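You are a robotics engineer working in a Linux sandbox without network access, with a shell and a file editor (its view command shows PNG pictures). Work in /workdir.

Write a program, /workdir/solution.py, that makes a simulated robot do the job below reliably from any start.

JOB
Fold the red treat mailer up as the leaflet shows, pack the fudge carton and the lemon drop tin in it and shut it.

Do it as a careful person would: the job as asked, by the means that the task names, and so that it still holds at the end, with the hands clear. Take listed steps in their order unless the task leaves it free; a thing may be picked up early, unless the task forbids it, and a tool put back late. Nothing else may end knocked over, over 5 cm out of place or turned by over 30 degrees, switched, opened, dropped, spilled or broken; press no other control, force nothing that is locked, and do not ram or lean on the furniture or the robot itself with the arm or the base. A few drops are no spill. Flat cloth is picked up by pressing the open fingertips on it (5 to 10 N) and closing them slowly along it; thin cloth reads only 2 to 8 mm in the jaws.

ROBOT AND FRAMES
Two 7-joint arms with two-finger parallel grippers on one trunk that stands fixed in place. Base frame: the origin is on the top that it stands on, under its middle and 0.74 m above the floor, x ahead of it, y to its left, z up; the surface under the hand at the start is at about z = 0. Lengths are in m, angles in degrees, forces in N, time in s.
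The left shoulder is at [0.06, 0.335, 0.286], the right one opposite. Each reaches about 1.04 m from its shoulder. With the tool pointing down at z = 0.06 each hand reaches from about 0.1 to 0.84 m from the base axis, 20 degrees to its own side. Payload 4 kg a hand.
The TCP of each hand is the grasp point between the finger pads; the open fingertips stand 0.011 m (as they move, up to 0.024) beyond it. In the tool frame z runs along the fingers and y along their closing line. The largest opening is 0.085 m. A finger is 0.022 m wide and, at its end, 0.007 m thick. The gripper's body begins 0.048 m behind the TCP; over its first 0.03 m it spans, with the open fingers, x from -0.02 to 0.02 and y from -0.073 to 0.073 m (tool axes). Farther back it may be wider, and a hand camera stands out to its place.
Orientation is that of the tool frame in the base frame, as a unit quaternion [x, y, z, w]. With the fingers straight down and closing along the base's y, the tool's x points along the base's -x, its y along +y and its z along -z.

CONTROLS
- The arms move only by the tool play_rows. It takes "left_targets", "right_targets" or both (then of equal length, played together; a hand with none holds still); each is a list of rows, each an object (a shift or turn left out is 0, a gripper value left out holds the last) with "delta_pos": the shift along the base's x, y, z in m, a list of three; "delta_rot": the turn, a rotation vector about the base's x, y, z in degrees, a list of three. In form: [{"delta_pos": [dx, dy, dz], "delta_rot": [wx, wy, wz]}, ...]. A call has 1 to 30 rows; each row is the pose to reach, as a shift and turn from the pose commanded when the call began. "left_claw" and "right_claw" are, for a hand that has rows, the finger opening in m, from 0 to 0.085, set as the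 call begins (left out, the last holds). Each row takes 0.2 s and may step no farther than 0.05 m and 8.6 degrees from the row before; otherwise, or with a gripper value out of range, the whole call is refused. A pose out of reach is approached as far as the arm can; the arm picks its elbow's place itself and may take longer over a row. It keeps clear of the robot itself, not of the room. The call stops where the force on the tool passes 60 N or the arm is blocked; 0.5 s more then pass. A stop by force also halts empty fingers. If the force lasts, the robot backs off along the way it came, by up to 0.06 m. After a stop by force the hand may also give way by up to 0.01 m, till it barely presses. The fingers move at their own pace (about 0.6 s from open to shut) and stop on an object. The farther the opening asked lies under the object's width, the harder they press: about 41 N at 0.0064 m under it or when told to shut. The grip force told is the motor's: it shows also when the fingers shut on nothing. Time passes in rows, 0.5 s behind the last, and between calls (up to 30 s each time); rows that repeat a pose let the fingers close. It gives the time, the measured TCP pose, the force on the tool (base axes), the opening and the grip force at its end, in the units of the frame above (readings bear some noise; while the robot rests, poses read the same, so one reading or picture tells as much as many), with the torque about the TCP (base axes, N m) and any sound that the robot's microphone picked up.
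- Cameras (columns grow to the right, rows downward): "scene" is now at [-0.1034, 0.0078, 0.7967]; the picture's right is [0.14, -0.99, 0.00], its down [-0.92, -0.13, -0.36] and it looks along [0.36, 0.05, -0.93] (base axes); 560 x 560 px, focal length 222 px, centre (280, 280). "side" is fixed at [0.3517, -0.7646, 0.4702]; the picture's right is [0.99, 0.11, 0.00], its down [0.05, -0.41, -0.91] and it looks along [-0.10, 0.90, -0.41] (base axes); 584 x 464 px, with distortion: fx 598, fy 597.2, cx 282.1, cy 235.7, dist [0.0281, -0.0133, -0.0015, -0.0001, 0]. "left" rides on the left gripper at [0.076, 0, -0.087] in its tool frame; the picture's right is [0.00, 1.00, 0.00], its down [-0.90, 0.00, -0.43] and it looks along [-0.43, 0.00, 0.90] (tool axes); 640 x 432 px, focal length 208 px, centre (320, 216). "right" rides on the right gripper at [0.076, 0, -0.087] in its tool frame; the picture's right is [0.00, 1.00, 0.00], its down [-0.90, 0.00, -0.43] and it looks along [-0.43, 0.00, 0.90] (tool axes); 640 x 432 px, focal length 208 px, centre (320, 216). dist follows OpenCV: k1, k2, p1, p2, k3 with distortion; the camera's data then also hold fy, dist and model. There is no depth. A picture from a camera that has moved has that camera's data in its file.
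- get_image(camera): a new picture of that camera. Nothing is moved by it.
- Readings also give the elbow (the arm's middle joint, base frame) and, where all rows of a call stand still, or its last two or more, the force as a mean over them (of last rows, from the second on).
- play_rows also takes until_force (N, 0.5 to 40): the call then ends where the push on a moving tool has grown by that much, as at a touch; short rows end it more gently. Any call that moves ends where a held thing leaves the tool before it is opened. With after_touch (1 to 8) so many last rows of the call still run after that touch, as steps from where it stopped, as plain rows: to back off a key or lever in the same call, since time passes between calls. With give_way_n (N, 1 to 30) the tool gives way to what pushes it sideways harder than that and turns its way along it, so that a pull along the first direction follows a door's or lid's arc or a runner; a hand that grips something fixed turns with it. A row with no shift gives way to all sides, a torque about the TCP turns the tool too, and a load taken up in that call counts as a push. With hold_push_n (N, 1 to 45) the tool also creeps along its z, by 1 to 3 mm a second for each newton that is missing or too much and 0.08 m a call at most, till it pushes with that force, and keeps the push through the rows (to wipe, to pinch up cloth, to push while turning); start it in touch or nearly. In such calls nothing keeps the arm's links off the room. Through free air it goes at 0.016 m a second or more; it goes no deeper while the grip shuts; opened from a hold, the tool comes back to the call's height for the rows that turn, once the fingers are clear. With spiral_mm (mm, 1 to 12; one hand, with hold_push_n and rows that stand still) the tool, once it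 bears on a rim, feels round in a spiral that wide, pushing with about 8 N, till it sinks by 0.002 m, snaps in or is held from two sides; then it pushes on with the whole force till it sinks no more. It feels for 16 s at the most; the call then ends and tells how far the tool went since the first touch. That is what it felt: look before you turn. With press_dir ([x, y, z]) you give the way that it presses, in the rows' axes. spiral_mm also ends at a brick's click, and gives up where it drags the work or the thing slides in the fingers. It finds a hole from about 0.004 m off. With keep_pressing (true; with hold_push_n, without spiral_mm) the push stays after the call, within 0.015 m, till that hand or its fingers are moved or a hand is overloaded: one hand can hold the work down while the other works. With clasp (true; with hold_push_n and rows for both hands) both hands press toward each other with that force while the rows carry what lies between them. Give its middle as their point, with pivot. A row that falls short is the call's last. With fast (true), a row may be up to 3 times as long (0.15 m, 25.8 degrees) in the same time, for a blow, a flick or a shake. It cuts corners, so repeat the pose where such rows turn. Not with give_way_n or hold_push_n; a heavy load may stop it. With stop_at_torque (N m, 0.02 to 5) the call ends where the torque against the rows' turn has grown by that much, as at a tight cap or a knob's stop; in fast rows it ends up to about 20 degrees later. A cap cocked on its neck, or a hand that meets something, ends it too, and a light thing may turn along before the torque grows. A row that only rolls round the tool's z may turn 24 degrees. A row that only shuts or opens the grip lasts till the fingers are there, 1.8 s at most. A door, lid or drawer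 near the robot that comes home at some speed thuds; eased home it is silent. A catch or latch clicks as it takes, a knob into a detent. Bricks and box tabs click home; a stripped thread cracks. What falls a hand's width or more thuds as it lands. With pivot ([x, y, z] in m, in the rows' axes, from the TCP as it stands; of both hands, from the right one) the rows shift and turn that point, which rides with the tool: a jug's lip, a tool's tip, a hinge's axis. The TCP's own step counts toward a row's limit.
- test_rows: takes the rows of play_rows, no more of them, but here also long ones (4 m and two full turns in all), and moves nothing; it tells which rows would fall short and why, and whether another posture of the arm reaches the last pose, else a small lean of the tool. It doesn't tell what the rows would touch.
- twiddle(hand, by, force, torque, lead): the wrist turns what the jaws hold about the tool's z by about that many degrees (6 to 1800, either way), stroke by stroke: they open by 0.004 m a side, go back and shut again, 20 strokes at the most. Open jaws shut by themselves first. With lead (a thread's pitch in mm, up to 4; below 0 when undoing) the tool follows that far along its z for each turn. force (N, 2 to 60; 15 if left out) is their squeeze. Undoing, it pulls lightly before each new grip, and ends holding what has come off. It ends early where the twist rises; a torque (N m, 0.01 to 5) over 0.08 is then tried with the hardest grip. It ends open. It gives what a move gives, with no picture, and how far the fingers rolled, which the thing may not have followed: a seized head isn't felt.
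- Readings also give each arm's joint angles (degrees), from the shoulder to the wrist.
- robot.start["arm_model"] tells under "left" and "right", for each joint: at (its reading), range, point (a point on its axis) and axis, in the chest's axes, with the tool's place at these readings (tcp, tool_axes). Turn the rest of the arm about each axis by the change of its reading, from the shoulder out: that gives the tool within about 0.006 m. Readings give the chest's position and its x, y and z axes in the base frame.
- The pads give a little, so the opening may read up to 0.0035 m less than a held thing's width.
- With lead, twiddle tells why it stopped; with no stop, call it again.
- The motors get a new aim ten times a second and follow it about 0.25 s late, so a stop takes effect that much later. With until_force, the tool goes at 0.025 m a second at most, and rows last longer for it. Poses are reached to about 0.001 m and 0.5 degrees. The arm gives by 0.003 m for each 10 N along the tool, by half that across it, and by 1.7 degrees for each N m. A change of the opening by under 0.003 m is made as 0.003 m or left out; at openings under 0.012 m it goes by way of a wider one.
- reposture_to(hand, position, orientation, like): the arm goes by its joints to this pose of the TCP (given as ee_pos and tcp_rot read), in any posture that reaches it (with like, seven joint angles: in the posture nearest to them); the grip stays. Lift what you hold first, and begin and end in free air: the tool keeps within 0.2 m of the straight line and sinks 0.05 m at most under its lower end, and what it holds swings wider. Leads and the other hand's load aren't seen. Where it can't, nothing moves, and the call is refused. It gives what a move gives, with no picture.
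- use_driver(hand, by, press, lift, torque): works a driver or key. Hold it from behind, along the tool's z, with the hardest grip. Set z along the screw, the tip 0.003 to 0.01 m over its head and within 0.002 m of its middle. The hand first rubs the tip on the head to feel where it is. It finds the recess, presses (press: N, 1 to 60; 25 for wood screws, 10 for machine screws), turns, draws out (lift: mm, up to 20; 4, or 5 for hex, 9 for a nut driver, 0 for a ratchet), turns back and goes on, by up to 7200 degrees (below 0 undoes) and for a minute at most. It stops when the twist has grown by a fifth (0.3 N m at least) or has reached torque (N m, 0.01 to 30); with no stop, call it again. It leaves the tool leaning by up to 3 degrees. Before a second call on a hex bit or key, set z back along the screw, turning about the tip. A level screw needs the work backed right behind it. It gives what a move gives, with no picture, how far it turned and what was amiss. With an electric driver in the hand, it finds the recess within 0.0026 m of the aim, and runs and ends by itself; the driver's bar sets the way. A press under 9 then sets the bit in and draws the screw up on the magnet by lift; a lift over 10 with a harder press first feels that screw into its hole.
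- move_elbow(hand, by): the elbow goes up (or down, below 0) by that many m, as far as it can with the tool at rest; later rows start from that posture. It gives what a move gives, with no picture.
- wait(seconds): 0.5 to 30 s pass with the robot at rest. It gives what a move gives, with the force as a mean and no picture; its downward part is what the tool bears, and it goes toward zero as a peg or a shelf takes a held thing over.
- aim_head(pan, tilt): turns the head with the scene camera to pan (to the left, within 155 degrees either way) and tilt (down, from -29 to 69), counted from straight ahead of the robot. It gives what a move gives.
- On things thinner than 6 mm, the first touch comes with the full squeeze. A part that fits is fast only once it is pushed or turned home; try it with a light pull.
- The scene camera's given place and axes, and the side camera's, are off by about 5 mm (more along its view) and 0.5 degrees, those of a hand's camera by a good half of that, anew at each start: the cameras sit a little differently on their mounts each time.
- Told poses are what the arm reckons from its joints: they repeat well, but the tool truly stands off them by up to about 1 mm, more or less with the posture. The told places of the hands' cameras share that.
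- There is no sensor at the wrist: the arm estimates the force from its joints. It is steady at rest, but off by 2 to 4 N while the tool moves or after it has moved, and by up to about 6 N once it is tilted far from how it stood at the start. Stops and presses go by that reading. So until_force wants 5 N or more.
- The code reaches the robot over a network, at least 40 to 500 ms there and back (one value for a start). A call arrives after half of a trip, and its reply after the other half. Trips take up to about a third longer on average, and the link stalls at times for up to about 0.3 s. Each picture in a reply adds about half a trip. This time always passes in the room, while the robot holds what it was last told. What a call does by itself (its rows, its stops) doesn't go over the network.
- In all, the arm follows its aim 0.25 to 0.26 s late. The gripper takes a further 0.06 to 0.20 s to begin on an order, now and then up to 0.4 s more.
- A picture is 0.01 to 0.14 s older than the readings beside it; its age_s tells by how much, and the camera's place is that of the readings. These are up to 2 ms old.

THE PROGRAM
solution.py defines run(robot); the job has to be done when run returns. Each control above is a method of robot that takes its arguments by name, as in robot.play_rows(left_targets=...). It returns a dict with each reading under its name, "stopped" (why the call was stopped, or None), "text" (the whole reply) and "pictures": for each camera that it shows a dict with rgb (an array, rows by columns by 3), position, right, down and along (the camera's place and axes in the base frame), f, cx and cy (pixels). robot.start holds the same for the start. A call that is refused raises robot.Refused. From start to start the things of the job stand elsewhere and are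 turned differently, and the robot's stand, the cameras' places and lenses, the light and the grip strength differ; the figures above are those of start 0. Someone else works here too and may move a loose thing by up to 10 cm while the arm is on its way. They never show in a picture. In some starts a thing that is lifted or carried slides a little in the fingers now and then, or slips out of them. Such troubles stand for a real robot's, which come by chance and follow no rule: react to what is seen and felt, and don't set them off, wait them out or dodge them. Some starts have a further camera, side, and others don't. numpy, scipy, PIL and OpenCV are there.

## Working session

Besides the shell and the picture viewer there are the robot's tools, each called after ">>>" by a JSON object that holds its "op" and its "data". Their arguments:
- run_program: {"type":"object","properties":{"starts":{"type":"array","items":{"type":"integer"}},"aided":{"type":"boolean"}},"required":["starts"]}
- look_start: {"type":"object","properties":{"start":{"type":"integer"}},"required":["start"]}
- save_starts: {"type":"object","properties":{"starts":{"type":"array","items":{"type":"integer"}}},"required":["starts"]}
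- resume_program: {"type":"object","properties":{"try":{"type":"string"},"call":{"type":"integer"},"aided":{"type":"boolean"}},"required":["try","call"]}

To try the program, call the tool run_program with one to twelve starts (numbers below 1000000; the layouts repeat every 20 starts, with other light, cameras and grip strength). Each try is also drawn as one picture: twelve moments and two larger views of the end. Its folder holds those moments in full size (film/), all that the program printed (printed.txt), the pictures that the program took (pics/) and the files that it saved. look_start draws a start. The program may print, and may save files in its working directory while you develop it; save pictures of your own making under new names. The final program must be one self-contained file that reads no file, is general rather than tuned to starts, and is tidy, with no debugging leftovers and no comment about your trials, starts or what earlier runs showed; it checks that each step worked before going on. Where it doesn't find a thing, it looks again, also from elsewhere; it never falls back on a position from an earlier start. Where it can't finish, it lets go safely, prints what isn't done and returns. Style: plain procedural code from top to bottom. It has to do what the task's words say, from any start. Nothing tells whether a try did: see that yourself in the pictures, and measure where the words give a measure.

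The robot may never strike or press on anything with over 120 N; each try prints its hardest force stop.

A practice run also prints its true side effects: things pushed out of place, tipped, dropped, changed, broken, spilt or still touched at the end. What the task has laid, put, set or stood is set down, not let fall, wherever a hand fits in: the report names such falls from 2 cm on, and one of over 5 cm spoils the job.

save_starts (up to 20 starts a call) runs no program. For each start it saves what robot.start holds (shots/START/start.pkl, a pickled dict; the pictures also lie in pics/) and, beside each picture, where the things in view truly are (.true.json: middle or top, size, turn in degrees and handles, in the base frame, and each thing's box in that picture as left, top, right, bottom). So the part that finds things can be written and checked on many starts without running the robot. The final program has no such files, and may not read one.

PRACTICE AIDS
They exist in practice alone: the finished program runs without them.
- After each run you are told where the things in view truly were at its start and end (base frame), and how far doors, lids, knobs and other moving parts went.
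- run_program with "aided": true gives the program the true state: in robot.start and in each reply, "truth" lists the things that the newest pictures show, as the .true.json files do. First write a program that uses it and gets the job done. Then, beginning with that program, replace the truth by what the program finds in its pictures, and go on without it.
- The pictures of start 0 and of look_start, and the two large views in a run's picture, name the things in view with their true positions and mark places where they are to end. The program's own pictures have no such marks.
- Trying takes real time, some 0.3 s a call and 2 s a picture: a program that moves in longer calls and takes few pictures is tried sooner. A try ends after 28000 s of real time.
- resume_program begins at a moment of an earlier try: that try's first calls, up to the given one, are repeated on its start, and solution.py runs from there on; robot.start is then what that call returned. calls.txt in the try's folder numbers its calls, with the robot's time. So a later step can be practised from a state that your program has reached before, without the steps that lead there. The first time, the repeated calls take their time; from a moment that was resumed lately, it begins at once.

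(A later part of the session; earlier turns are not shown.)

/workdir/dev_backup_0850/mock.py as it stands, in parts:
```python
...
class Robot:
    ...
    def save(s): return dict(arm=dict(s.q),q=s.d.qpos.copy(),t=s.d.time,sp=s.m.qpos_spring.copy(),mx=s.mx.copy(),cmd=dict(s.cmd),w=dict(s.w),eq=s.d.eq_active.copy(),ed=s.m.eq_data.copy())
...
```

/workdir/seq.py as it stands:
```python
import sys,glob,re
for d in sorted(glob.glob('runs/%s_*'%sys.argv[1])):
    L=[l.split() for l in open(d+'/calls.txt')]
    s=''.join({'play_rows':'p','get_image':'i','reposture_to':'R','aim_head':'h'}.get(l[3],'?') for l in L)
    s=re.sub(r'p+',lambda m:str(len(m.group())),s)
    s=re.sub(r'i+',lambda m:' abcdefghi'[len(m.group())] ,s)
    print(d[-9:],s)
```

```bash
cd /workdir && python3 - <<'E'
from PIL import Image
d='runs/103_start2045/pics/'
names=['257_left','283_left','309_left','335_left']
W=Image.new('RGB',(1280,864))
for i,n in enumerate(names):
    W.paste(Image.open(d+n+'.png').convert('RGB'),((i%2)*640,(i//2)*432))
W.save('v_2045.png')
E
sed -n 195,232p runs/103_start2045/calls.txt | tr '\n' ';'; echo; sed -n 240,297p solution.py; ls; ls runs | tail -5
```

```text
195 375.7 s play_rows;196 378.4 s play_rows;197 378.8 s get_image;198 379.3 s get_image;199 379.8 s get_image;200 380.4 s get_image;201 380.9 s get_image;202 381.4 s get_image;203 385.6 s play_rows;204 387.5 s play_rows;205 389.7 s play_rows;206 390.7 s play_rows;207 392.6 s play_rows;208 394.2 s play_rows;209 395.6 s play_rows;210 396.0 s get_image;211 396.5 s get_image;212 397.0 s get_image;213 398.8 s play_rows;214 402.9 s play_rows;215 404.3 s play_rows;216 404.6 s get_image;217 405.2 s get_image;218 405.6 s get_image;219 407.3 s play_rows;220 409.1 s play_rows;221 413.1 s play_rows;222 414.5 s play_rows;223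 420.8 s play_rows;224 423.4 s play_rows;225 423.8 s get_image;226 424.3 s get_image;227 424.8 s get_image;228 425.4 s get_image;229 425.9 s get_image;230 426.5 s get_image;231 428.8 s play_rows;232 430.9 s play_rows;

def rim(corners):
    """Points all round an outline, 8 mm apart at the most."""
    corners = np.array(corners, float)
    return np.vstack([np.linspace(a, b, int(np.linalg.norm(b - a) / 8) + 1, endpoint=False)
                      for a, b in zip(corners, np.roll(corners, -1, 0))])


def rectangle(x0, x1, y0, y1):
    return rim([(x0, y0), (x1, y0), (x1, y1), (x0, y1)])


EAR = rim([(90, 54), (133, 54), (137, 58), (137, 91), (114, 105.5), (90, 107)])
WING = rim([(82, 112), (92, 113.5), (103, 119), (116, 132), (131, 154), (131, 185), (82, 202)])
TUCK = rim([(-77, 209.1), (77, 209.1), (77, 245), (71, 256), (60, 261), (-60, 261), (-71, 256), (-77, 245)])
INNER = rim([(158, -48.5), (213.8, -45.5), (213.8, 45.5), (158, 48.5)])
# Each panel: the one it hangs on, its outline in the flat blank, and its crease's distance and direction.
PANELS = {"floor": (None, rectangle(-93.3, 93.3, -51.4, 51.4), 0.0, 0),
          "front": ("floor", rectangle(-90, 90, -109.4, -51.4), 51.4, -90),
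          "back": ("floor", rectangle(-90, 90, 51.4, 109.4), 51.4, 90),
          "lid": ("back", rectangle(-82, 82, 109.4, 209.1), 109.4, 90),
          "tuck": ("lid", TUCK, 209.1, 90)}
MARKS = {1: "+", -1: "-"}
PANELS.update({name + mark: (parent.replace("*", mark), outline * (end, 1), crease, 90 - 90 * end)
               for end, mark in MARKS.items() for name, parent, outline, crease in (
                   ("front ear", "front", EAR * (1, -1), 90.0), ("back ear", "back", EAR, 90.0),
                   ("wing", "lid", WING, 82.0), ("outer", "floor", rectangle(93.3, 151.3, -53, 53), 93.3),
                   ("top", "outer*", rectangle(151.3, 158, -49, 49), 151.3), ("inner", "top*", INNER, 158.0))})
CIRCLE = unit(np.arange(0, 360, 10)).T
CARTON = rectangle(-47.5, 47.5, -21, 21)
# Each item's outline and the heights of the faces that show; the ring is the line printed on the tin's lid.
ITEMS = {"carton": (CARTON, (0, 18)), "tin": (25.5 * CIRCLE, (0, 17)), "ring": (18.8 * CIRCLE, (17,)),
         "packed carton": (CARTON, (CARD, CARD + 18)), "packed tin": (25.5 * CIRCLE, (CARD + 17,))}
# Mixes of red, green and blue in which each thing stands out from the table, or from the box's shaded floor.
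TINTS = {"mailer": (1.0, -1.3, 0.0), "carton": (-0.78, 0.0, 1.0), "tin": (0.0, 1.0, -2.0), "ring": (0.7, 0.7, 0.0),
         "packed carton": (-1.2, 0.0, 4.0), "packed tin": (-0.5, 2.2, -2.0)}
WOOD = np.array([0.81, 0.53])   # the table's green and blue as shares of its red


def sheets(thing, pose, folds):
    """The thing at this pose as flat outlines in the base frame, each with its normal."""
    spin, shift = Rotation.from_euler("z", pose[2], degrees=True).as_matrix(), np.r_[pose[:2], CARD / 2]
    if thing in ITEMS:
        outline, heights = ITEMS[thing]
        return [(outline @ spin.T[:2] + shift + (0, 0, z - CARD), spin[:, 2]) for z in heights]
    # The floor's own angle tips the whole box up on one of its ends.
    frames = {None: (spin, shift + (0, 0, 94.0 * abs(unit(folds.get("floor", 0.0))[1])))}
    for name, (parent, outline, crease, way) in PANELS.items():
        spin, shift = frames[parent]
        hinge = np.r_[crease * unit(way), 0.0]
        folded = spin @ cv2.Rodrigues(np.r_[unit(way - 90), 0.0] * np.radians(folds.get(name, 0.0)))[0]
        frames[name] = folded, shift + (spin - folded) @ hinge
    return [(panel[1] @ frames[name][0].T[:2] + frames[name][1], frames[name][0][:, 2])
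            for name, panel in PANELS.items()]


# ---------------------------------------------------------------- seeing

__pycache__
all.png
all.sh
body.txt
cal.py
dev
dev_backup_0110
dev_backup_0420
dev_backup_0550
dev_backup_0700
dev_backup_0850
dev_backup_2030
dev_backup_2045
dev_backup_2150
dev_backup_2235
dev_backup_2340
drop.sh
ds.py
ear_var.py
fe.py
final.py
final_v1.py
final_v2.py
final_v3.py
final_v4.py
final_v5.py
final_v6.py
final_v7.py
final_v8.py
lf.py
mk.sh
nn.py
pics
pk.pkl
pk.py
r673.txt
rs.py
runs
seq.py
shots
solution.py
start0
summ.py
t.py
t10.py
t11.py
t12.py
t13.py
t14.py
t15.py
t16.py
t2.py
t3.py
t4.py
t5.py
t6.py
t7.py
t8.py
t9.py
v.png
v1.png
v_2045.png
x.pkl
x.py
x2.py
x3.py
103_start2154
103_start2178
103_start2183
103_start2204
103_start2237
```

View /workdir/v_2045.png

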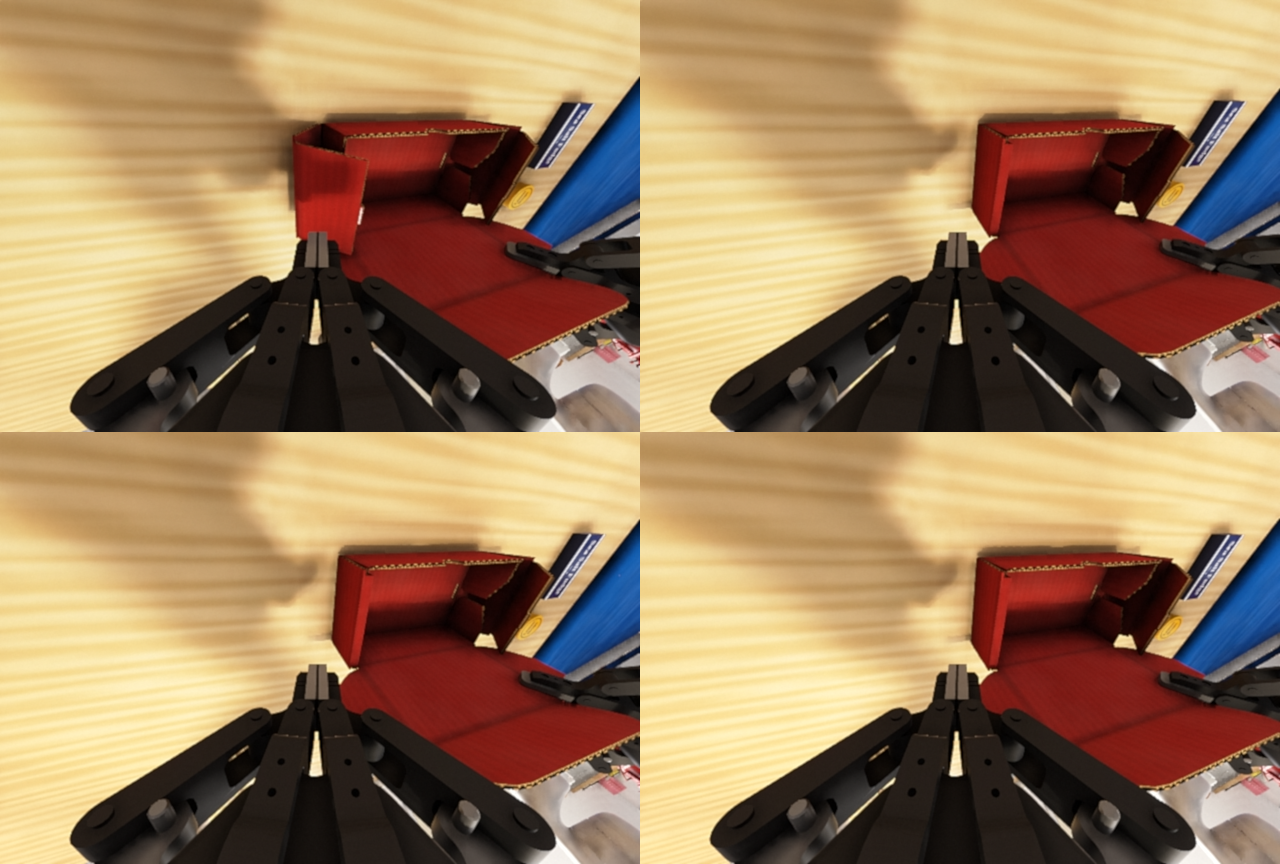

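```bash
cd /workdir; python3 - <<'E'
from PIL import Image
import glob,os
d='runs/103_start2045/pics/'
W=Image.new('RGB',(1500,1000))
def put(f,box,pos,size=(750,500)):
    W.paste(Image.open(f).convert('RGB').crop(box).resize(size,Image.LANCZOS),pos)
put(d+'283_left.png',(310,100,520,240),(0,0))
put(d+'335_left.png',(310,100,520,240),(750,0))
put(d+'336_right.png',(0,0,640,432),(0,500))
im=Image.open(d+'000_side.png');print(im.size)
print(sorted(os.listdir('runs/103_start2045/film')))
print([os.path.basename(f) for f in sorted(glob.glob('runs/103_start2178/pics/*.png'))][-22:])
print([os.path.basename(f) for f in sorted(glob.glob('runs/103_start2021/pics/*.png'))][-42:])
put(d+'334_scene.png',(220,150,400,270),(750,500))
W.save('v_2045.png')
E
for f in runs/10[0-3]_*/ runs/09[5-9]_*/; do :; done; grep -l "does not click" runs/*/printed.txt
```

```text
(584, 464)
['00_0s.png', '01_37s.png', '02_72s.png', '03_121s.png', '04_181s.png', '05_239s.png', '06_304s.png', '07_337s.png', '08_379s.png', '09_424s.png', '10_486s.png', '11_545s.png']
['356_left.png', '365_scene.png', '366_left.png', '367_right.png', '368_left.png', '371_scene.png', '372_left.png', '373_right.png', '379_scene.png', '389_scene.png', '390_left.png', '391_right.png', '397_scene.png', '400_scene.png', '401_left.png', '402_right.png', '406_scene.png', '407_left.png', '408_right.png', '428_scene.png', '429_left.png', '430_right.png']
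['248_scene.png', '249_left.png', '250_right.png', '251_scene.png', '252_left.png', '253_right.png', '286_scene.png', '287_left.png', '288_right.png', '318_scene.png', '319_left.png', '320_right.png', '326_scene.png', '327_left.png', '328_right.png', '331_right.png', '340_scene.png', '341_left.png', '342_right.png', '343_right.png', '346_right.png', '356_scene.png', '357_left.png', '358_right.png', '359_right.png', '363_scene.png', '364_left.png', '365_right.png', '371_scene.png', '381_scene.png', '382_left.png', '383_right.png', '389_scene.png', '392_scene.png', '393_left.png', '394_right.png', '398_scene.png', '399_left.png', '400_right.png', '418_scene.png', '419_left.png', '420_right.png']
runs/047_start13/printed.txt
runs/048_start13/printed.txt
runs/070_start38/printed.txt
runs/103_start2045/printed.txt
```

View /workdir/v_2045.png

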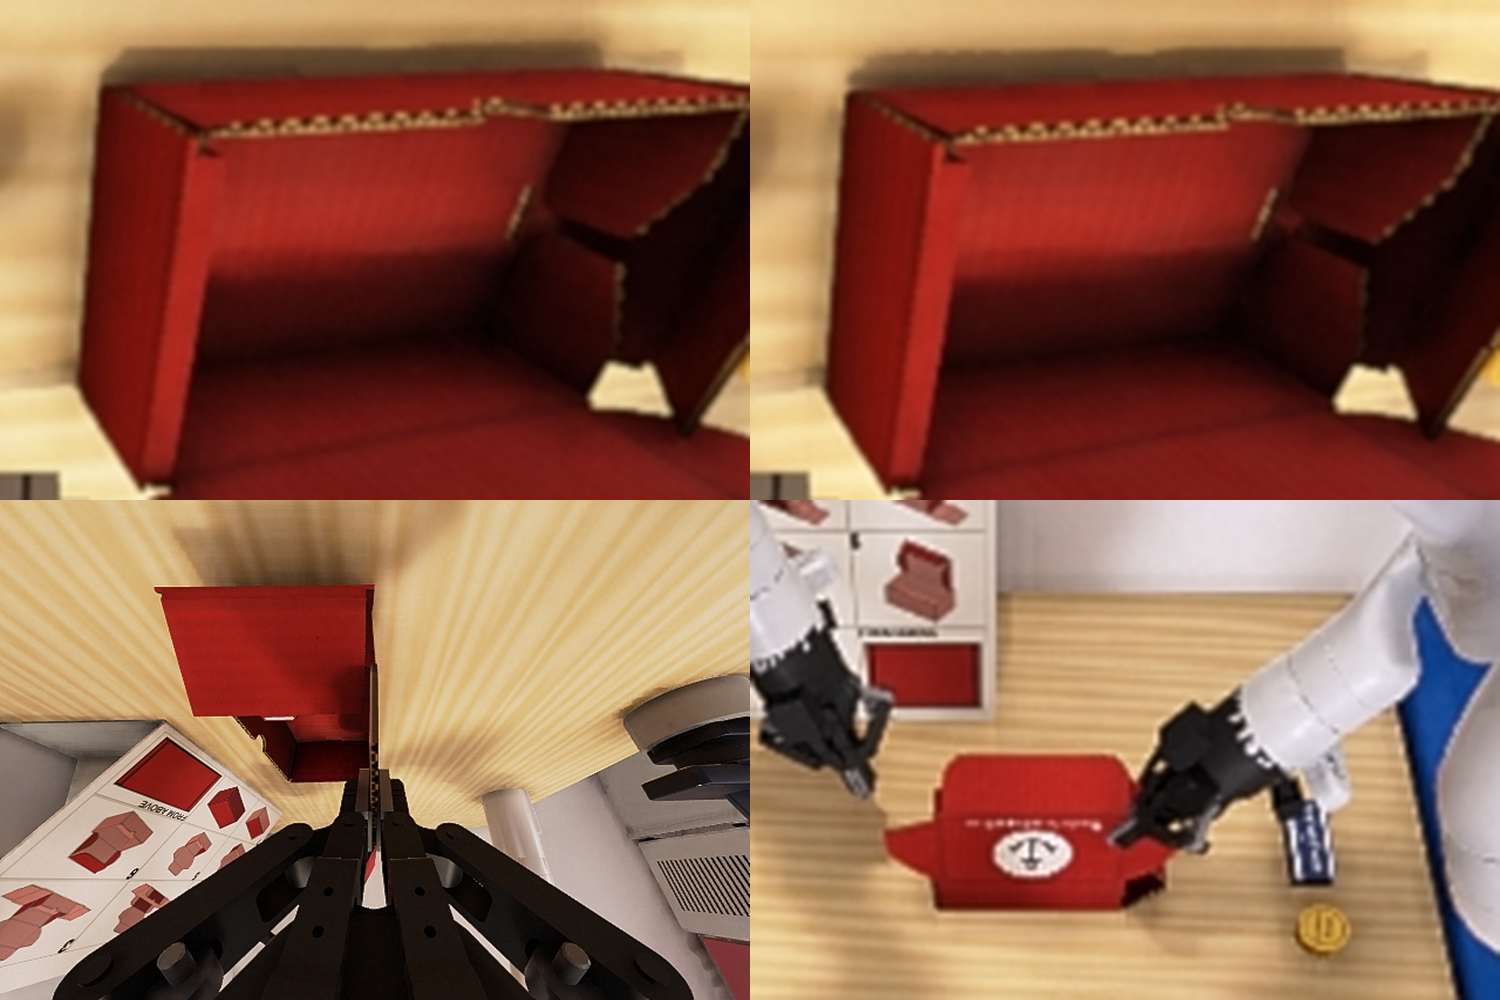

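```bash
cd /workdir; grep -n "def roll_side" -A42 dev/p*.py | grep -i "log\|print\|note\|dbg" ; for r in 090 091 092 093 094 095 096 097 098; do grep -i -h "pinch\|roll\|thick" runs/${r}_*/printed.txt 2>/dev/null | head -12; done | cut -c1-220 | head -50; python3 seq.py 100 | grep 1443; python3 seq.py 102 | grep "1443\|1832\|1855"; sed -n 84,99p solution.py; sed -n 56,62p solution.py
```

```text
dev/p5_fold.py-414-    note("half", opening(hand), err(hand))
dev/p5_fold.py-427-    note("down", thickness, err(hand), state["clicks"])
dev/p5_fold.py-440-            note("pressed", err(hand), state["clicks"])
start1443 hRRb1c1c1a7c1a1a1a7f1c3cRR1c14a2c12a1R12d5a1R1Rc4cR1c8e5R1c1c8h6c3c6f7c3c6f30c24c5c2a8d2a8d2c5a9c5a2c3c15f6f6f6c
start1443 hRRb1c1c1a7c1a7f1c3cRR1c14a2c12a1R12d5a1R1Rc4cR1c8e5R1c1c8h6c3c4c3c3c6f7c3c4c3c3c6f29c24c5c2a7d1c2a8d2a7d1c2a8d2c5a10c5a2c3c17c
start1832 hRRb1c1c1a7c1a7f1c2cRR1c14a2c12a1R12d5a1R1Rc4cR1c8e5R1c1c8h6c3c6f7c3c6f22c29c24c5c2a8d2a9d3c5a9c5a2c3c17c
start1855 hRRb1c1c1a1a7c1a7f1c3c1c2cRR1c13a2c12a2R12d5a1R1Rc4cR1c8e5R1c1c8h6c3c6f7c3c6f30c23c24c5c2a8d2a8d2c5a9c5a2c3c17c


def at(hand, tip, turn, lean=(0, 0), jaws=0.0, nose=(0, 0), frame=None):
    """Pose that puts the fingertips' middle, or the point 'nose' (tool x, y) beside it, at 'tip' of a frame."""
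    x, y, yaw = state["box"] if frame is None else frame
    pose = np.zeros(6)
    pose[3] = TURN_FROM[hand] + (turn + yaw - TURN_FROM[hand]) % 360
    pose[4:] = turned(lean, yaw)
    pose[:3] = np.r_[turned(tip[:2], yaw) + (x, y), tip[2]] - orientation(pose).apply([*nose, tip_length(jaws)])
    return pose


def raised(pose, by):
    return pose + np.array([0, 0, by, 0, 0, 0])




def tip_length(opening):
    """How far the fingertips stand beyond the TCP."""
    return np.sqrt(57.5 ** 2 - (opening / 2 - 5.7) ** 2) - 33.2
```

```bash
cd /workdir && python3 - <<'E'
from PIL import Image
W=Image.new('RGB',(1280,864))
for i,f in enumerate(['103_start2178/pics/372_left','103_start2178/pics/373_right','103_start2021/pics/364_left','103_start2021/pics/365_right']):
    W.paste(Image.open('runs/'+f+'.png').convert('RGB'),((i%2)*640,(i//2)*432))
W.save('v1.png')
E
```

```text
(no output)
```

View /workdir/v1.png

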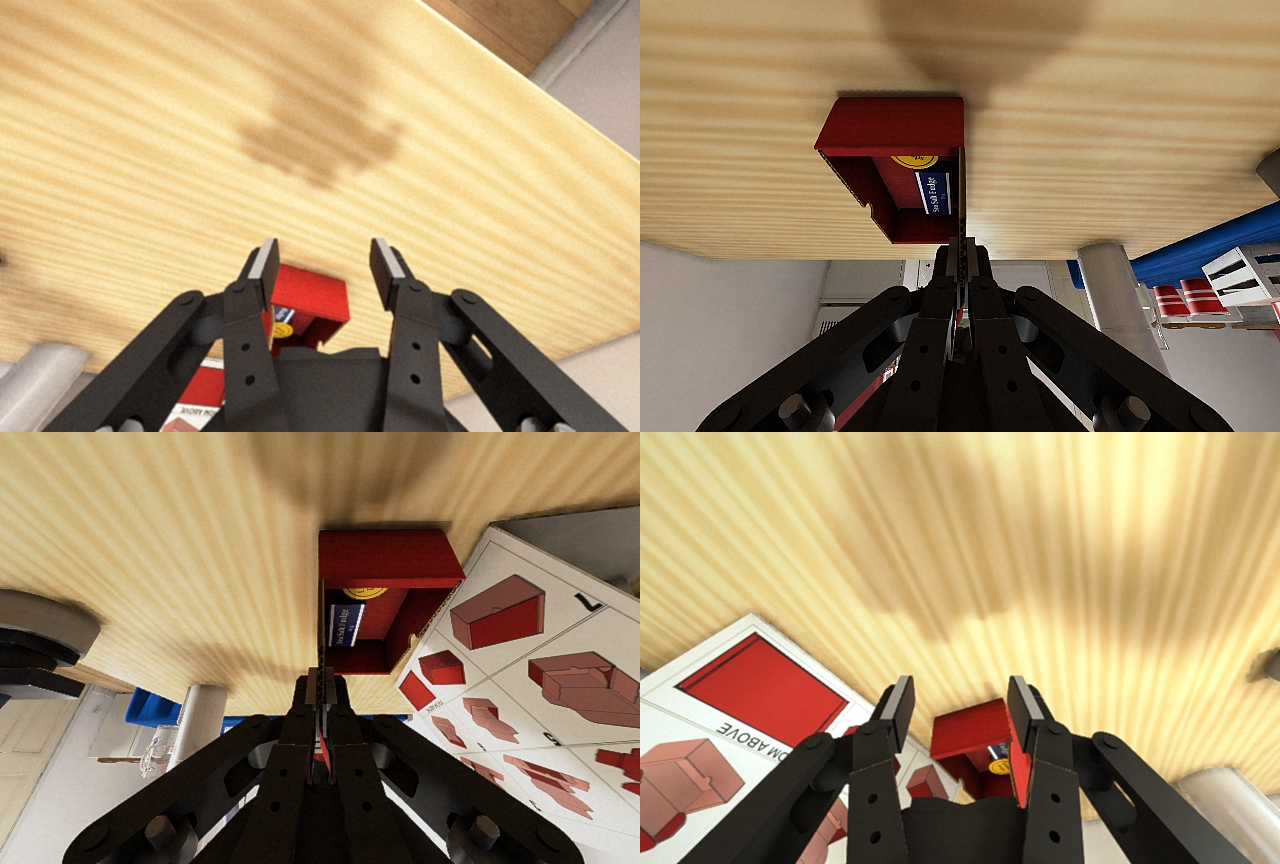

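```bash
cd /workdir && grep -n "def err" -A6 dev/p*.py; grep -h "^half\|^down\|^pressed\| half \| down \| pressed " runs/097_*/printed.txt | cut -c1-200 | head -80; echo ---070; grep -h "half\|down\|pressed\|click" runs/070_start38/printed.txt | cut -c1-200 | tail -14; sed -n 405,446p dev/p5_fold.py
```

```text
---070
Stopped because the tab of a side wall does not click home. Not done: folding the mailer up, packing the carton and the tin, shutting the lid.

def roll_side(side):
    """Roll the inner wall over the ears and pinch it to the outer wall; gives how thick the whole wall then is."""
    hand = hand_at(side)
    fly({hand: [side_pose(side, 165, 80, 42, 4, 85), side_pose(side, 155, 32, 48, 4, 85)]}, jaws={hand: 85})
    go(hand, [side_pose(side, x, z, 48, 4, 85) for x, z in ((124, 21), (114, 28), (105, 32), (95, 34))], 70.0)
    for jaws in (77, 69, 61, 54, 48, 42, 36, 30):
        lean, aside = np.interp(jaws, [12, 42, 50], [0, 38, 48]), np.interp(jaws, [12, 50], [22, 4])
        go(hand, [side_pose(side, 95.5, 34, lean, aside, jaws)], 60.0, jaws=jaws)
    note("half", opening(hand), err(hand))

    # The tab has to ride over the floor, which takes a pinch low down.
    go(hand, [side_pose(side, 95.5, 28, 9, 20, 30), side_pose(side, 95.5, 20, 0, 22, 30)], 40.0)
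    for jaws in (24, 18, 12):
        go(hand, [side_pose(side, 95.5, 20, 0, 22, jaws)], 60.0, jaws=jaws)
    for attempt in range(4):
        set_jaws(hand, 0)
        if opening(hand) < 10.5:
            break
        set_jaws(hand, opening(hand) + 5)
    go(hand, [side_pose(side, 94, 12, 0, 22, 9)], 20.0)
    thickness = opening(hand)
    note("down", thickness, err(hand), state["clicks"])
    go(hand, [side_pose(side, 94.5, 17, 0, 22, 9)], 30.0, jaws=20)
    fly({hand: [side_pose(side, 90, 76, 0, 22)]}, 100.0)
    return thickness


def close_side(side):
    """Roll that side's wall and press it home from above, until its tab clicks into the floor."""
    hand, mark, clicks = hand_at(side), MARKS[side], state["clicks"]
    for attempt in range(3):
        if 8 < roll_side(side) < 10.5:
            set_jaws(hand, 0, 0.2)
            press(hand, side_pose(side, 89, 66, 0, 22), 28)
            note("pressed", err(hand), state["clicks"])
        fly({hand: [side_pose(side, 89, 80, 0, 22)]})
        state["folds"].update({"outer" + mark: 90, "top" + mark: 94, "inner" + mark: 86})
        if state["clicks"] > clicks:
            return
        fly({hand: [side_pose(side, 150, 118, 18, 10)]})
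        locate()
```

```bash
cd /workdir && grep -l "down" runs/*/printed.txt | tail -20; grep -h -i "down\|pressed" $(grep -l "down" runs/*/printed.txt | tail -24) | cut -c1-170 | tail -90; grep -n "err *=\|def err\|def note" -A4 dev/*.py | head -30; ls runs/097_start800
```

```text
runs/018_start13/printed.txt
runs/039_start13/printed.txt
runs/040_start13/printed.txt
runs/042_start13/printed.txt
runs/043_start13/printed.txt
runs/044_start13/printed.txt
runs/046_start13/printed.txt
runs/047_start13/printed.txt
runs/048_start13/printed.txt
runs/049_start13/printed.txt
runs/050_start13/printed.txt
  26 down R d[-0.2 -0.7 -0. ] z24.3 F[ 1 -2  2] | elb L[ 2 56] R[-19  64] q7 -40 -107
  35 down R d[0.  0.  0.1] z24.1 F[ 2 -1  3] | elb L[ 2 56] R[-19  64] q7 -40 -105
  43 down R d[-0.7  0.1 -0.5] z24.3 F[2 0 2] | elb L[ 2 56] R[-19  64] q7 -40 -104
  71 down L d[-0.6  0.1 -0. ] z24.3 F[0 0 0] | elb L[ 9 60] R[-18  56] q7 -29 -101
  79 down L d[ 0.3  0.8 -0.1] z23.9 F[-1  0  0] | elb L[10 60] R[-18  56] q7 -29 -101
  87 down L d[ 0.6  0.3 -0.8] z24.0 F[-1  0  1] | elb L[11 61] R[-18  56] q7 -31 -101
 265 down 9.5 L d[ 1.7 -1.6  7. ] z45.5 F[ 1  0 12] | off -2.0 -2.0 1.0 tilt 1 bw=86 fw=79 lbe=78 lfe=88 lid=18 rbe=90 rfe=90 riw=119 row=90 rwt=60 | elb L[ 9 53] R[-18  
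 262 down 6.5 L d[ 0.   0.5 -0.4] z39.1 F[ 1  0 -1] | off 3.0 3.0 0.0 tilt 0 bw=93 fw=77 lid=8 rbe=82 rfe=91
 272 down 54.7 L d[  2.1 -11.2  27.2] z66.7 F[-4 -6 46] | off 3.0 2.0 0.0 tilt 0 bw=92 fw=86 lid=2 rbe=89 rfe=122 riw=111 rlw=2 row=82 rwt=3
 269 down 9.1 L d[ 0.6  1.4 11.5] z54.0 F[-3  4 24] 0 | off 1.0 2.0 0.0 tilt 0 bw=91 fw=79 rbe=90 rfe=90 riw=120 row=90 rwt=59
 266 down 6.8 L d[-0.2  0.4 -0.6] z45.9 F[ 1 -1  0] 0 | off -0.0 3.0 0.0 tilt 0 bw=92 fw=76 lbe=77 lid=2 rbe=77 rfe=8 rwt=21
 266 down 9.5 L d[0.3 0.3 9.1] z55.6 F[-2  0 17] 1 | off -1.0 1.0 0.0 tilt 0 bw=91 fw=88 lbe=79 lid=2 rbe=90 rfe=90 riw=100 row=90 rwt=80
 311 down 17.5 R d[ 0.6  1.6 13.7] z60.2 F[-4 -2 31] 0 | off -2.0 -0.0 0.0 tilt 0 fw=89 lbe=89 lfe=89 liw=64 low=89 lwt=97 rbe=89 rfe=89 riw=99 row=90 rwt=82
 313 down 6.8 R d[-0.7 -0.1  0.1] z32.6 F[ 1 -3  1] 0 | off -1.0 2.0 0.0 tilt 0 lwt=32
 317 down 5.7 R d[-1.1 -0.1 -0.1] z32.4 F[ 2 -2  2] 0 | off -1.0 2.0 0.0 tilt 0 lwt=32
 320 down 5.3 R d[-0.7 -0.7 -0.3] z32.2 F[ 1 -2  0] 0 | off -1.0 2.0 0.0 tilt 0 lwt=32
 325 down 5.7 R d[-1.  -0.7 -0.1] z32.4 F[2 0 2] 0 | off -1.0 2.0 0.0 tilt 0 lwt=32
 329 down 6.5 R d[-0.5  0.2 -0.4] z32.1 F[ 1 -2  2] 0 | off -1.0 2.0 0.0 tilt 0 lwt=32
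 332 down 6.8 R d[-0.6 -0.3 -0.2] z32.3 F[ 2 -2  2] 0 | off -1.0 2.0 0.0 tilt 0 lwt=32
 304 down 9.5 R d[ 0.9 -1.   7.5] z40.0 F[ 0 -5 19] 0 | off -1.0 3.0 0.0 tilt 0 bw=91 fw=88 lbe=90 lfe=90 liw=106 low=90 lwt=74 riw=57
 308 down 9.1 R d[ 0.8 -0.7  6.4] z38.9 F[ 0 -3 15] 0 | off -1.0 3.0 0.0 tilt 0 bw=91 fw=88 lbe=90 lfe=90 liw=105 low=90 lwt=75 riw=57
 312 down 9.1 R d[ 0.  -0.7  9.5] z42.0 F[-3 -5 22] 0 | off -1.0 3.0 0.0 tilt 0 bw=91 fw=88 lbe=90 lfe=90 liw=105 low=90 lwt=75 riw=57
 316 down 9.1 R d[ 0.8 -0.7  9.5] z42.0 F[-2 -5 23] 0 | off -1.0 3.0 0.0 tilt 0 bw=91 fw=88 lbe=90 lfe=90 liw=105 low=90 lwt=75 riw=57
 319 down 9.1 R d[ 0.3 -0.4  9.8] z42.3 F[-4 -4 22] 0 | off -1.0 3.0 0.0 tilt 0 bw=91 fw=88 lbe=90 lfe=90 liw=106 low=90 lwt=75 riw=57
 323 down 9.1 R d[ 0.  -0.5  9.8] z42.3 F[-2 -4 22] 0 | off -1.0 3.0 0.0 tilt 0 bw=91 fw=88 lbe=90 lfe=90 liw=106 low=90 lwt=75 riw=57
 305 down L d[ 0.4 -0.2  2.5] z146.2 F[0 0 7] R d[ 0.9 -0.7  9.8] z42.3 F[-2 -5 23] | off -1.0 3.0 0.0 tilt 0 bw=91 fw=88 liw=108 low=90 lwt=72 riw=57
 310 pressed R d[ 0.5  0.6 11. ] z86.2 F[-3 -1 24] 1 | off -1.0 3.0 0.0 tilt 0 fw=88 liw=85 low=90 lwt=94 riw=57 rwt=29
 343 down 9.1 L d[ 1.  -0.3  4. ] z36.5 F[1 0 7] 1 | off -1.0 3.0 0.0 tilt 0 fw=89 liw=87 low=90 lwt=94 riw=119 row=90 rwt=60
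 349 pressed L d[ 0.2 -0.6 11.3] z86.2 F[-4  3 21] 1 | off -2.0 3.0 0.0 tilt 0 liw=87 low=90 lwt=94 riw=84 row=51 rwt=37
 308 down 9.1 R d[ 0.7 -0.9  8.9] z43.4 F[-1 -2 22] 0 | off -1.0 3.0 0.0 tilt 0 bw=89 fw=88 lid=3 liw=110 low=90 lwt=70 riw=28
 313 pressed R d[ 0.2  0.6 11.6] z86.6 F[-4 -2 25] 1 | off -0.0 2.0 0.0 tilt 0 fw=88 lid=3 liw=85 low=90 lwt=94 riw=28 rwt=56
 346 down 9.1 L d[0.6 0.6 9.4] z43.9 F[-3  2 20] 1 | off -0.0 2.0 0.0 tilt 0 liw=86 low=90 lwt=94 riw=109 row=90 rwt=71
 352 pressed L d[ 0.  -1.1 10.7] z86.2 F[-3  1 22] 2 | off -1.0 2.0 0.0 tilt 0 liw=86 low=90 lwt=94 riw=85 row=90 rwt=94
dev/dbg.py:29:def note(what, *vals, T=None):
dev/dbg.py-30-    r = state["reading"]
dev/dbg.py-31-    s = " ".join(str(np.round(v, 1)) if not isinstance(v, (str, bool, np.bool_)) else str(v) for v in vals)
dev/dbg.py-32-    if T is None and (MOCK() or what in LOOK): T = true_now(LOOK.get(what, ("side",)))
dev/dbg.py-33-    if T: s += describe(T)
--
dev/dbg.py:50:def note_located(pose, bent, loose, shares):
dev/dbg.py-51-    old, state["box"] = state["box"], pose
dev/dbg.py-52-    note("LOC", (100 * shares).astype(int), "moved", np.r_[turned((pose - old)[:2], -old[2]), wrap(pose[2] - old[2])], *("%s~%d" % (BRIEF[n], bent[n]) for n in loose), T=recent())
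dev/dbg.py-53-    state["box"] = old
dev/dbg.py:54:def note_fold(name, scores):
dev/dbg.py-55-    note("FOLD", "%s~%d" % (BRIEF[name], state["folds"][name]), (scores - scores.min()).astype(int) if len(scores) < 5 else "", T=recent())
dev/dbg.py-56-    t = recent().get(BRIEF[name])
dev/dbg.py-57-    if t and abs(t["now"] - state["folds"][name]) > 25: say("     > WRONG %s" % name)
dev/dbg.py:58:def note_negative(side):
dev/dbg.py-59-    pass
dev/dbg.py-60-def true_box(cams=("scene",)):
dev/dbg.py-61-    m = true_now(cams)["red treat mailer"]
dev/dbg.py-62-    state["box"] = np.array([1000 * m["centre"][0], 1000 * m["centre"][1], m["yaw"]])
--
dev/dbg.py:66:def note_begin(robot):
dev/dbg.py-67-    state["robot"] = robot if "touch" in vars(robot) else trace(robot)
dev/dbg.py-68-def begin(robot):
dev/dbg.py-69-    state.update(robot=robot, reading=robot.start, pose={}, clicks=0, shift=np.zeros(3), folds={}, items={}, grips={}, mounts={c: np.zeros(6) for c in ("scene",) + HANDS}, arms=robot.start.get("arm_model") or ARMS)
dev/dbg.py-70-    note_begin(robot)
--
dev/dbg.py:88:def err(*hands):
dev/dbg.py-89-    return " ".join("%s d%s z%.1f F%s" % (h[0].upper(), np.round((measured(h) - state["pose"][h])[:3], 1), measured(h)[2], np.round(force(h)).astype(int)) for h in hands or HANDS)
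dev/dbg.py-90-def trace(robot):
dev/dbg.py-91-    def wrapped(n):
calls.txt
film
film.png
looks.jsonl
notes.txt
pics
printed.txt
solution.py
```

```bash
cd /workdir && grep -h " down \| pressed " runs/097_*/notes.txt | cut -c1-130 | head -70; cat mk.sh; sed -n 1,60p final.py; ls dev
```

```text
 421 #247 down 9.2 L d[0.1 0.9 8.6] z43.1 F[-4  4 22] 0
 427 #252 pressed L d[-0.1 -1.8 10.9] z86.1 F[-2  2 23] 1
 466 #280 down 9.5 R d[ 0.5 -0.7  7.4] z41.9 F[-2 -3 17] 2
 472 #285 pressed R d[ 0.5  1.1 11.1] z86.0 F[-4 -2 25] 2
 405 #235 down 9.7 L d[ 0.1 -0.2  7.2] z41.7 F[-2  0 19] 1
 411 #240 pressed L d[ 0.9 -0.1 10.4] z86.1 F[-3  2 24] 1
 449 #268 down 9.4 R d[ 0.5 -1.4  7.4] z41.9 F[-6 -4 14] 1
 456 #273 pressed R d[ 0.7  2.1 10.1] z84.9 F[-3  2 22] 2
 434 #254 down 9.6 L d[-0.2  0.7  7.3] z41.8 F[-2  3 17] 0
 440 #259 pressed L d[-0.2 -1.9 11.2] z86.1 F[-4 -1 25] 1
 477 #286 down 9.2 R d[ 0.2 -0.9  9. ] z43.5 F[-5 -4 19] 1
 483 #291 pressed R d[ 0.3  1.2 11.5] z86.4 F[-6 -2 23] 2
 374 #248 down 9.7 L d[-0.   2.3  8.2] z42.7 F[-5  4 17] 0
 380 #253 pressed L d[ 0.1 -1.1 10.6] z86.1 F[-6  2 24] 1
 414 #280 down 9.2 R d[ 0.7 -0.5  8.3] z42.8 F[-1 -4 17] 1
 420 #285 pressed R d[ 0.6  1.7 10.2] z86.0 F[-4 -2 25] 2
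 449 #248 down 9.6 L d[-0.  -0.2  8. ] z42.5 F[-1  0 18] 0
 454 #252 pressed L d[-0.1 -1.3  7.9] z86.3 F[ 0  0 20] 1
 495 #279 down 9.6 R d[ 1.  -1.6  9.2] z43.7 F[-3 -4 16] 1
 503 #285 pressed R d[ 1.3  1.5 12.1] z84.1 F[-4  3 22] 2
 383 #248 down 9.2 L d[0.6 1.5 8.9] z43.4 F[-2  6 20] 0
 388 #253 pressed L d[ 0.6 -1.3 11. ] z86.1 F[-2  2 23] 1
 422 #280 down 9.2 R d[ 0.1 -0.7  8.9] z43.4 F[-5 -3 23] 1
 428 #285 pressed R d[ 0.2  0.5 12.2] z88.4 F[-5 -4 26] 1
 452 #306 down 9.2 R d[-0.3 -0.   7.4] z41.9 F[-4 -4 17] 1
 458 #311 pressed R d[ 0.7  1.  10.8] z86.1 F[-4 -1 25] 2
 508 #248 down 9.2 L d[0.5 1.6 8.3] z42.8 F[-6  6 20] 0
 515 #253 pressed L d[ 0.3 -1.1 10.7] z85.7 F[-6  2 23] 1
 562 #280 down 9.2 R d[0.4 0.7 9.3] z43.8 F[-4 -2 17] 1
 570 #285 pressed R d[ 0.5  1.7 10.4] z86.0 F[-5 -2 24] 2
 417 #248 down 9.3 L d[0.4 1.2 8.6] z43.1 F[-6  2 20] 0
 423 #253 pressed L d[ 0.2 -1.7 10.5] z85.8 F[-5  2 25] 1
 461 #280 down 9.3 R d[ 0.6 -1.1  8.4] z42.9 F[-3 -3 16] 1
 467 #285 pressed R d[0.4 3.1 9.8] z84.5 F[-4  4 20] 2
 415 #247 down 9.3 L d[0.2 0.4 8.2] z42.7 F[-7  1 16] 0
 422 #252 pressed L d[ 0.2 -1.7 10.9] z87.0 F[-6  2 23] 1
 460 #279 down 9.6 R d[ 0.8 -1.2  7.6] z42.1 F[-1 -1 18] 2
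 466 #284 pressed R d[ 0.5  1.1 11.4] z86.6 F[-6 -1 24] 2
 374 #253 down 9.2 L d[0.  0.2 8.6] z43.1 F[-4 -1 18] 0
 380 #258 pressed L d[ 0.5 -1.6 10.3] z86.0 F[-4  1 22] 1
 413 #285 down 9.2 R d[ 1.  -1.4  8.7] z43.2 F[-3 -3 20] 1
 420 #291 pressed R d[ 1.   2.3 12.4] z84.1 F[-3  2 23] 2
 395 #260 down 9.6 L d[ 0.8 -0.3  7.2] z41.7 F[-6  3 17] 0
 401 #265 pressed L d[ 0.8 -1.4 11. ] z86.5 F[-8  2 24] 1
 438 #294 down 9.6 R d[ 1.  -0.8  8.5] z43.0 F[-3 -3 16] 1
 444 #299 pressed R d[ 0.7  1.3 11.1] z86.0 F[-4 -1 22] 2
#!/bin/bash
# usage: mk.sh            -> solution.py (dev build, whole job)
#        mk.sh 'body'     -> solution.py with that body as run()
cd /workdir; (cat dev/p[0-9]_*.py dev/dbg.py; [ -n "$1" ] && python3 - "$1" <<'P'
import sys,textwrap
print("\ndef run(robot):\n    begin(robot)\n    try:\n"+textwrap.indent(sys.argv[1],' '*8)+"\n    except GiveUp as e:\n        LOOK['GIVEUP']=('side','scene'); note('GIVEUP', str(e)); print('GIVEUP', e)")
P
) > solution.py; python3 -m py_compile solution.py
#!/usr/bin/env python3
# builds the tidy solution.py from dev/p*.py
import glob,re
s=''.join(open(f).read() for f in sorted(glob.glob('dev/p[0-9]_*.py')))
s=''.join(l for l in s.splitlines(True) if not re.match(r'\s*(note\w*|watch)\(',l))
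s=re.sub(r'\n{4,}','\n\n\n',s)
open('solution.py','w').write(s)
compile(s,'solution.py','exec')
assert not re.search(r'\b(note\w*|watch|err|say|item_error|truth)\(',s)
print(len(s.splitlines()),'lines, longest',max(map(len,s.splitlines())))
curled.pkl
curled2.pkl
dbg.py
e1.py
e2.py
e3.py
ears.pkl
g.py
lib.py
lid.pkl
mock.py
mont.py
ortho.py
p0_core.py
p1_arm.py
p2_see.py
p3_items.py
p4_place.py
p5_fold.py
p6_shut.py
p7_run.py
packed.pkl
roll1.pkl
s13.pkl
s2.pkl
sides.pkl
sim.py
t_glue.py
top.py
tucked.pkl
vis.py
walls.pkl
wing1.pkl
winged.pkl
```

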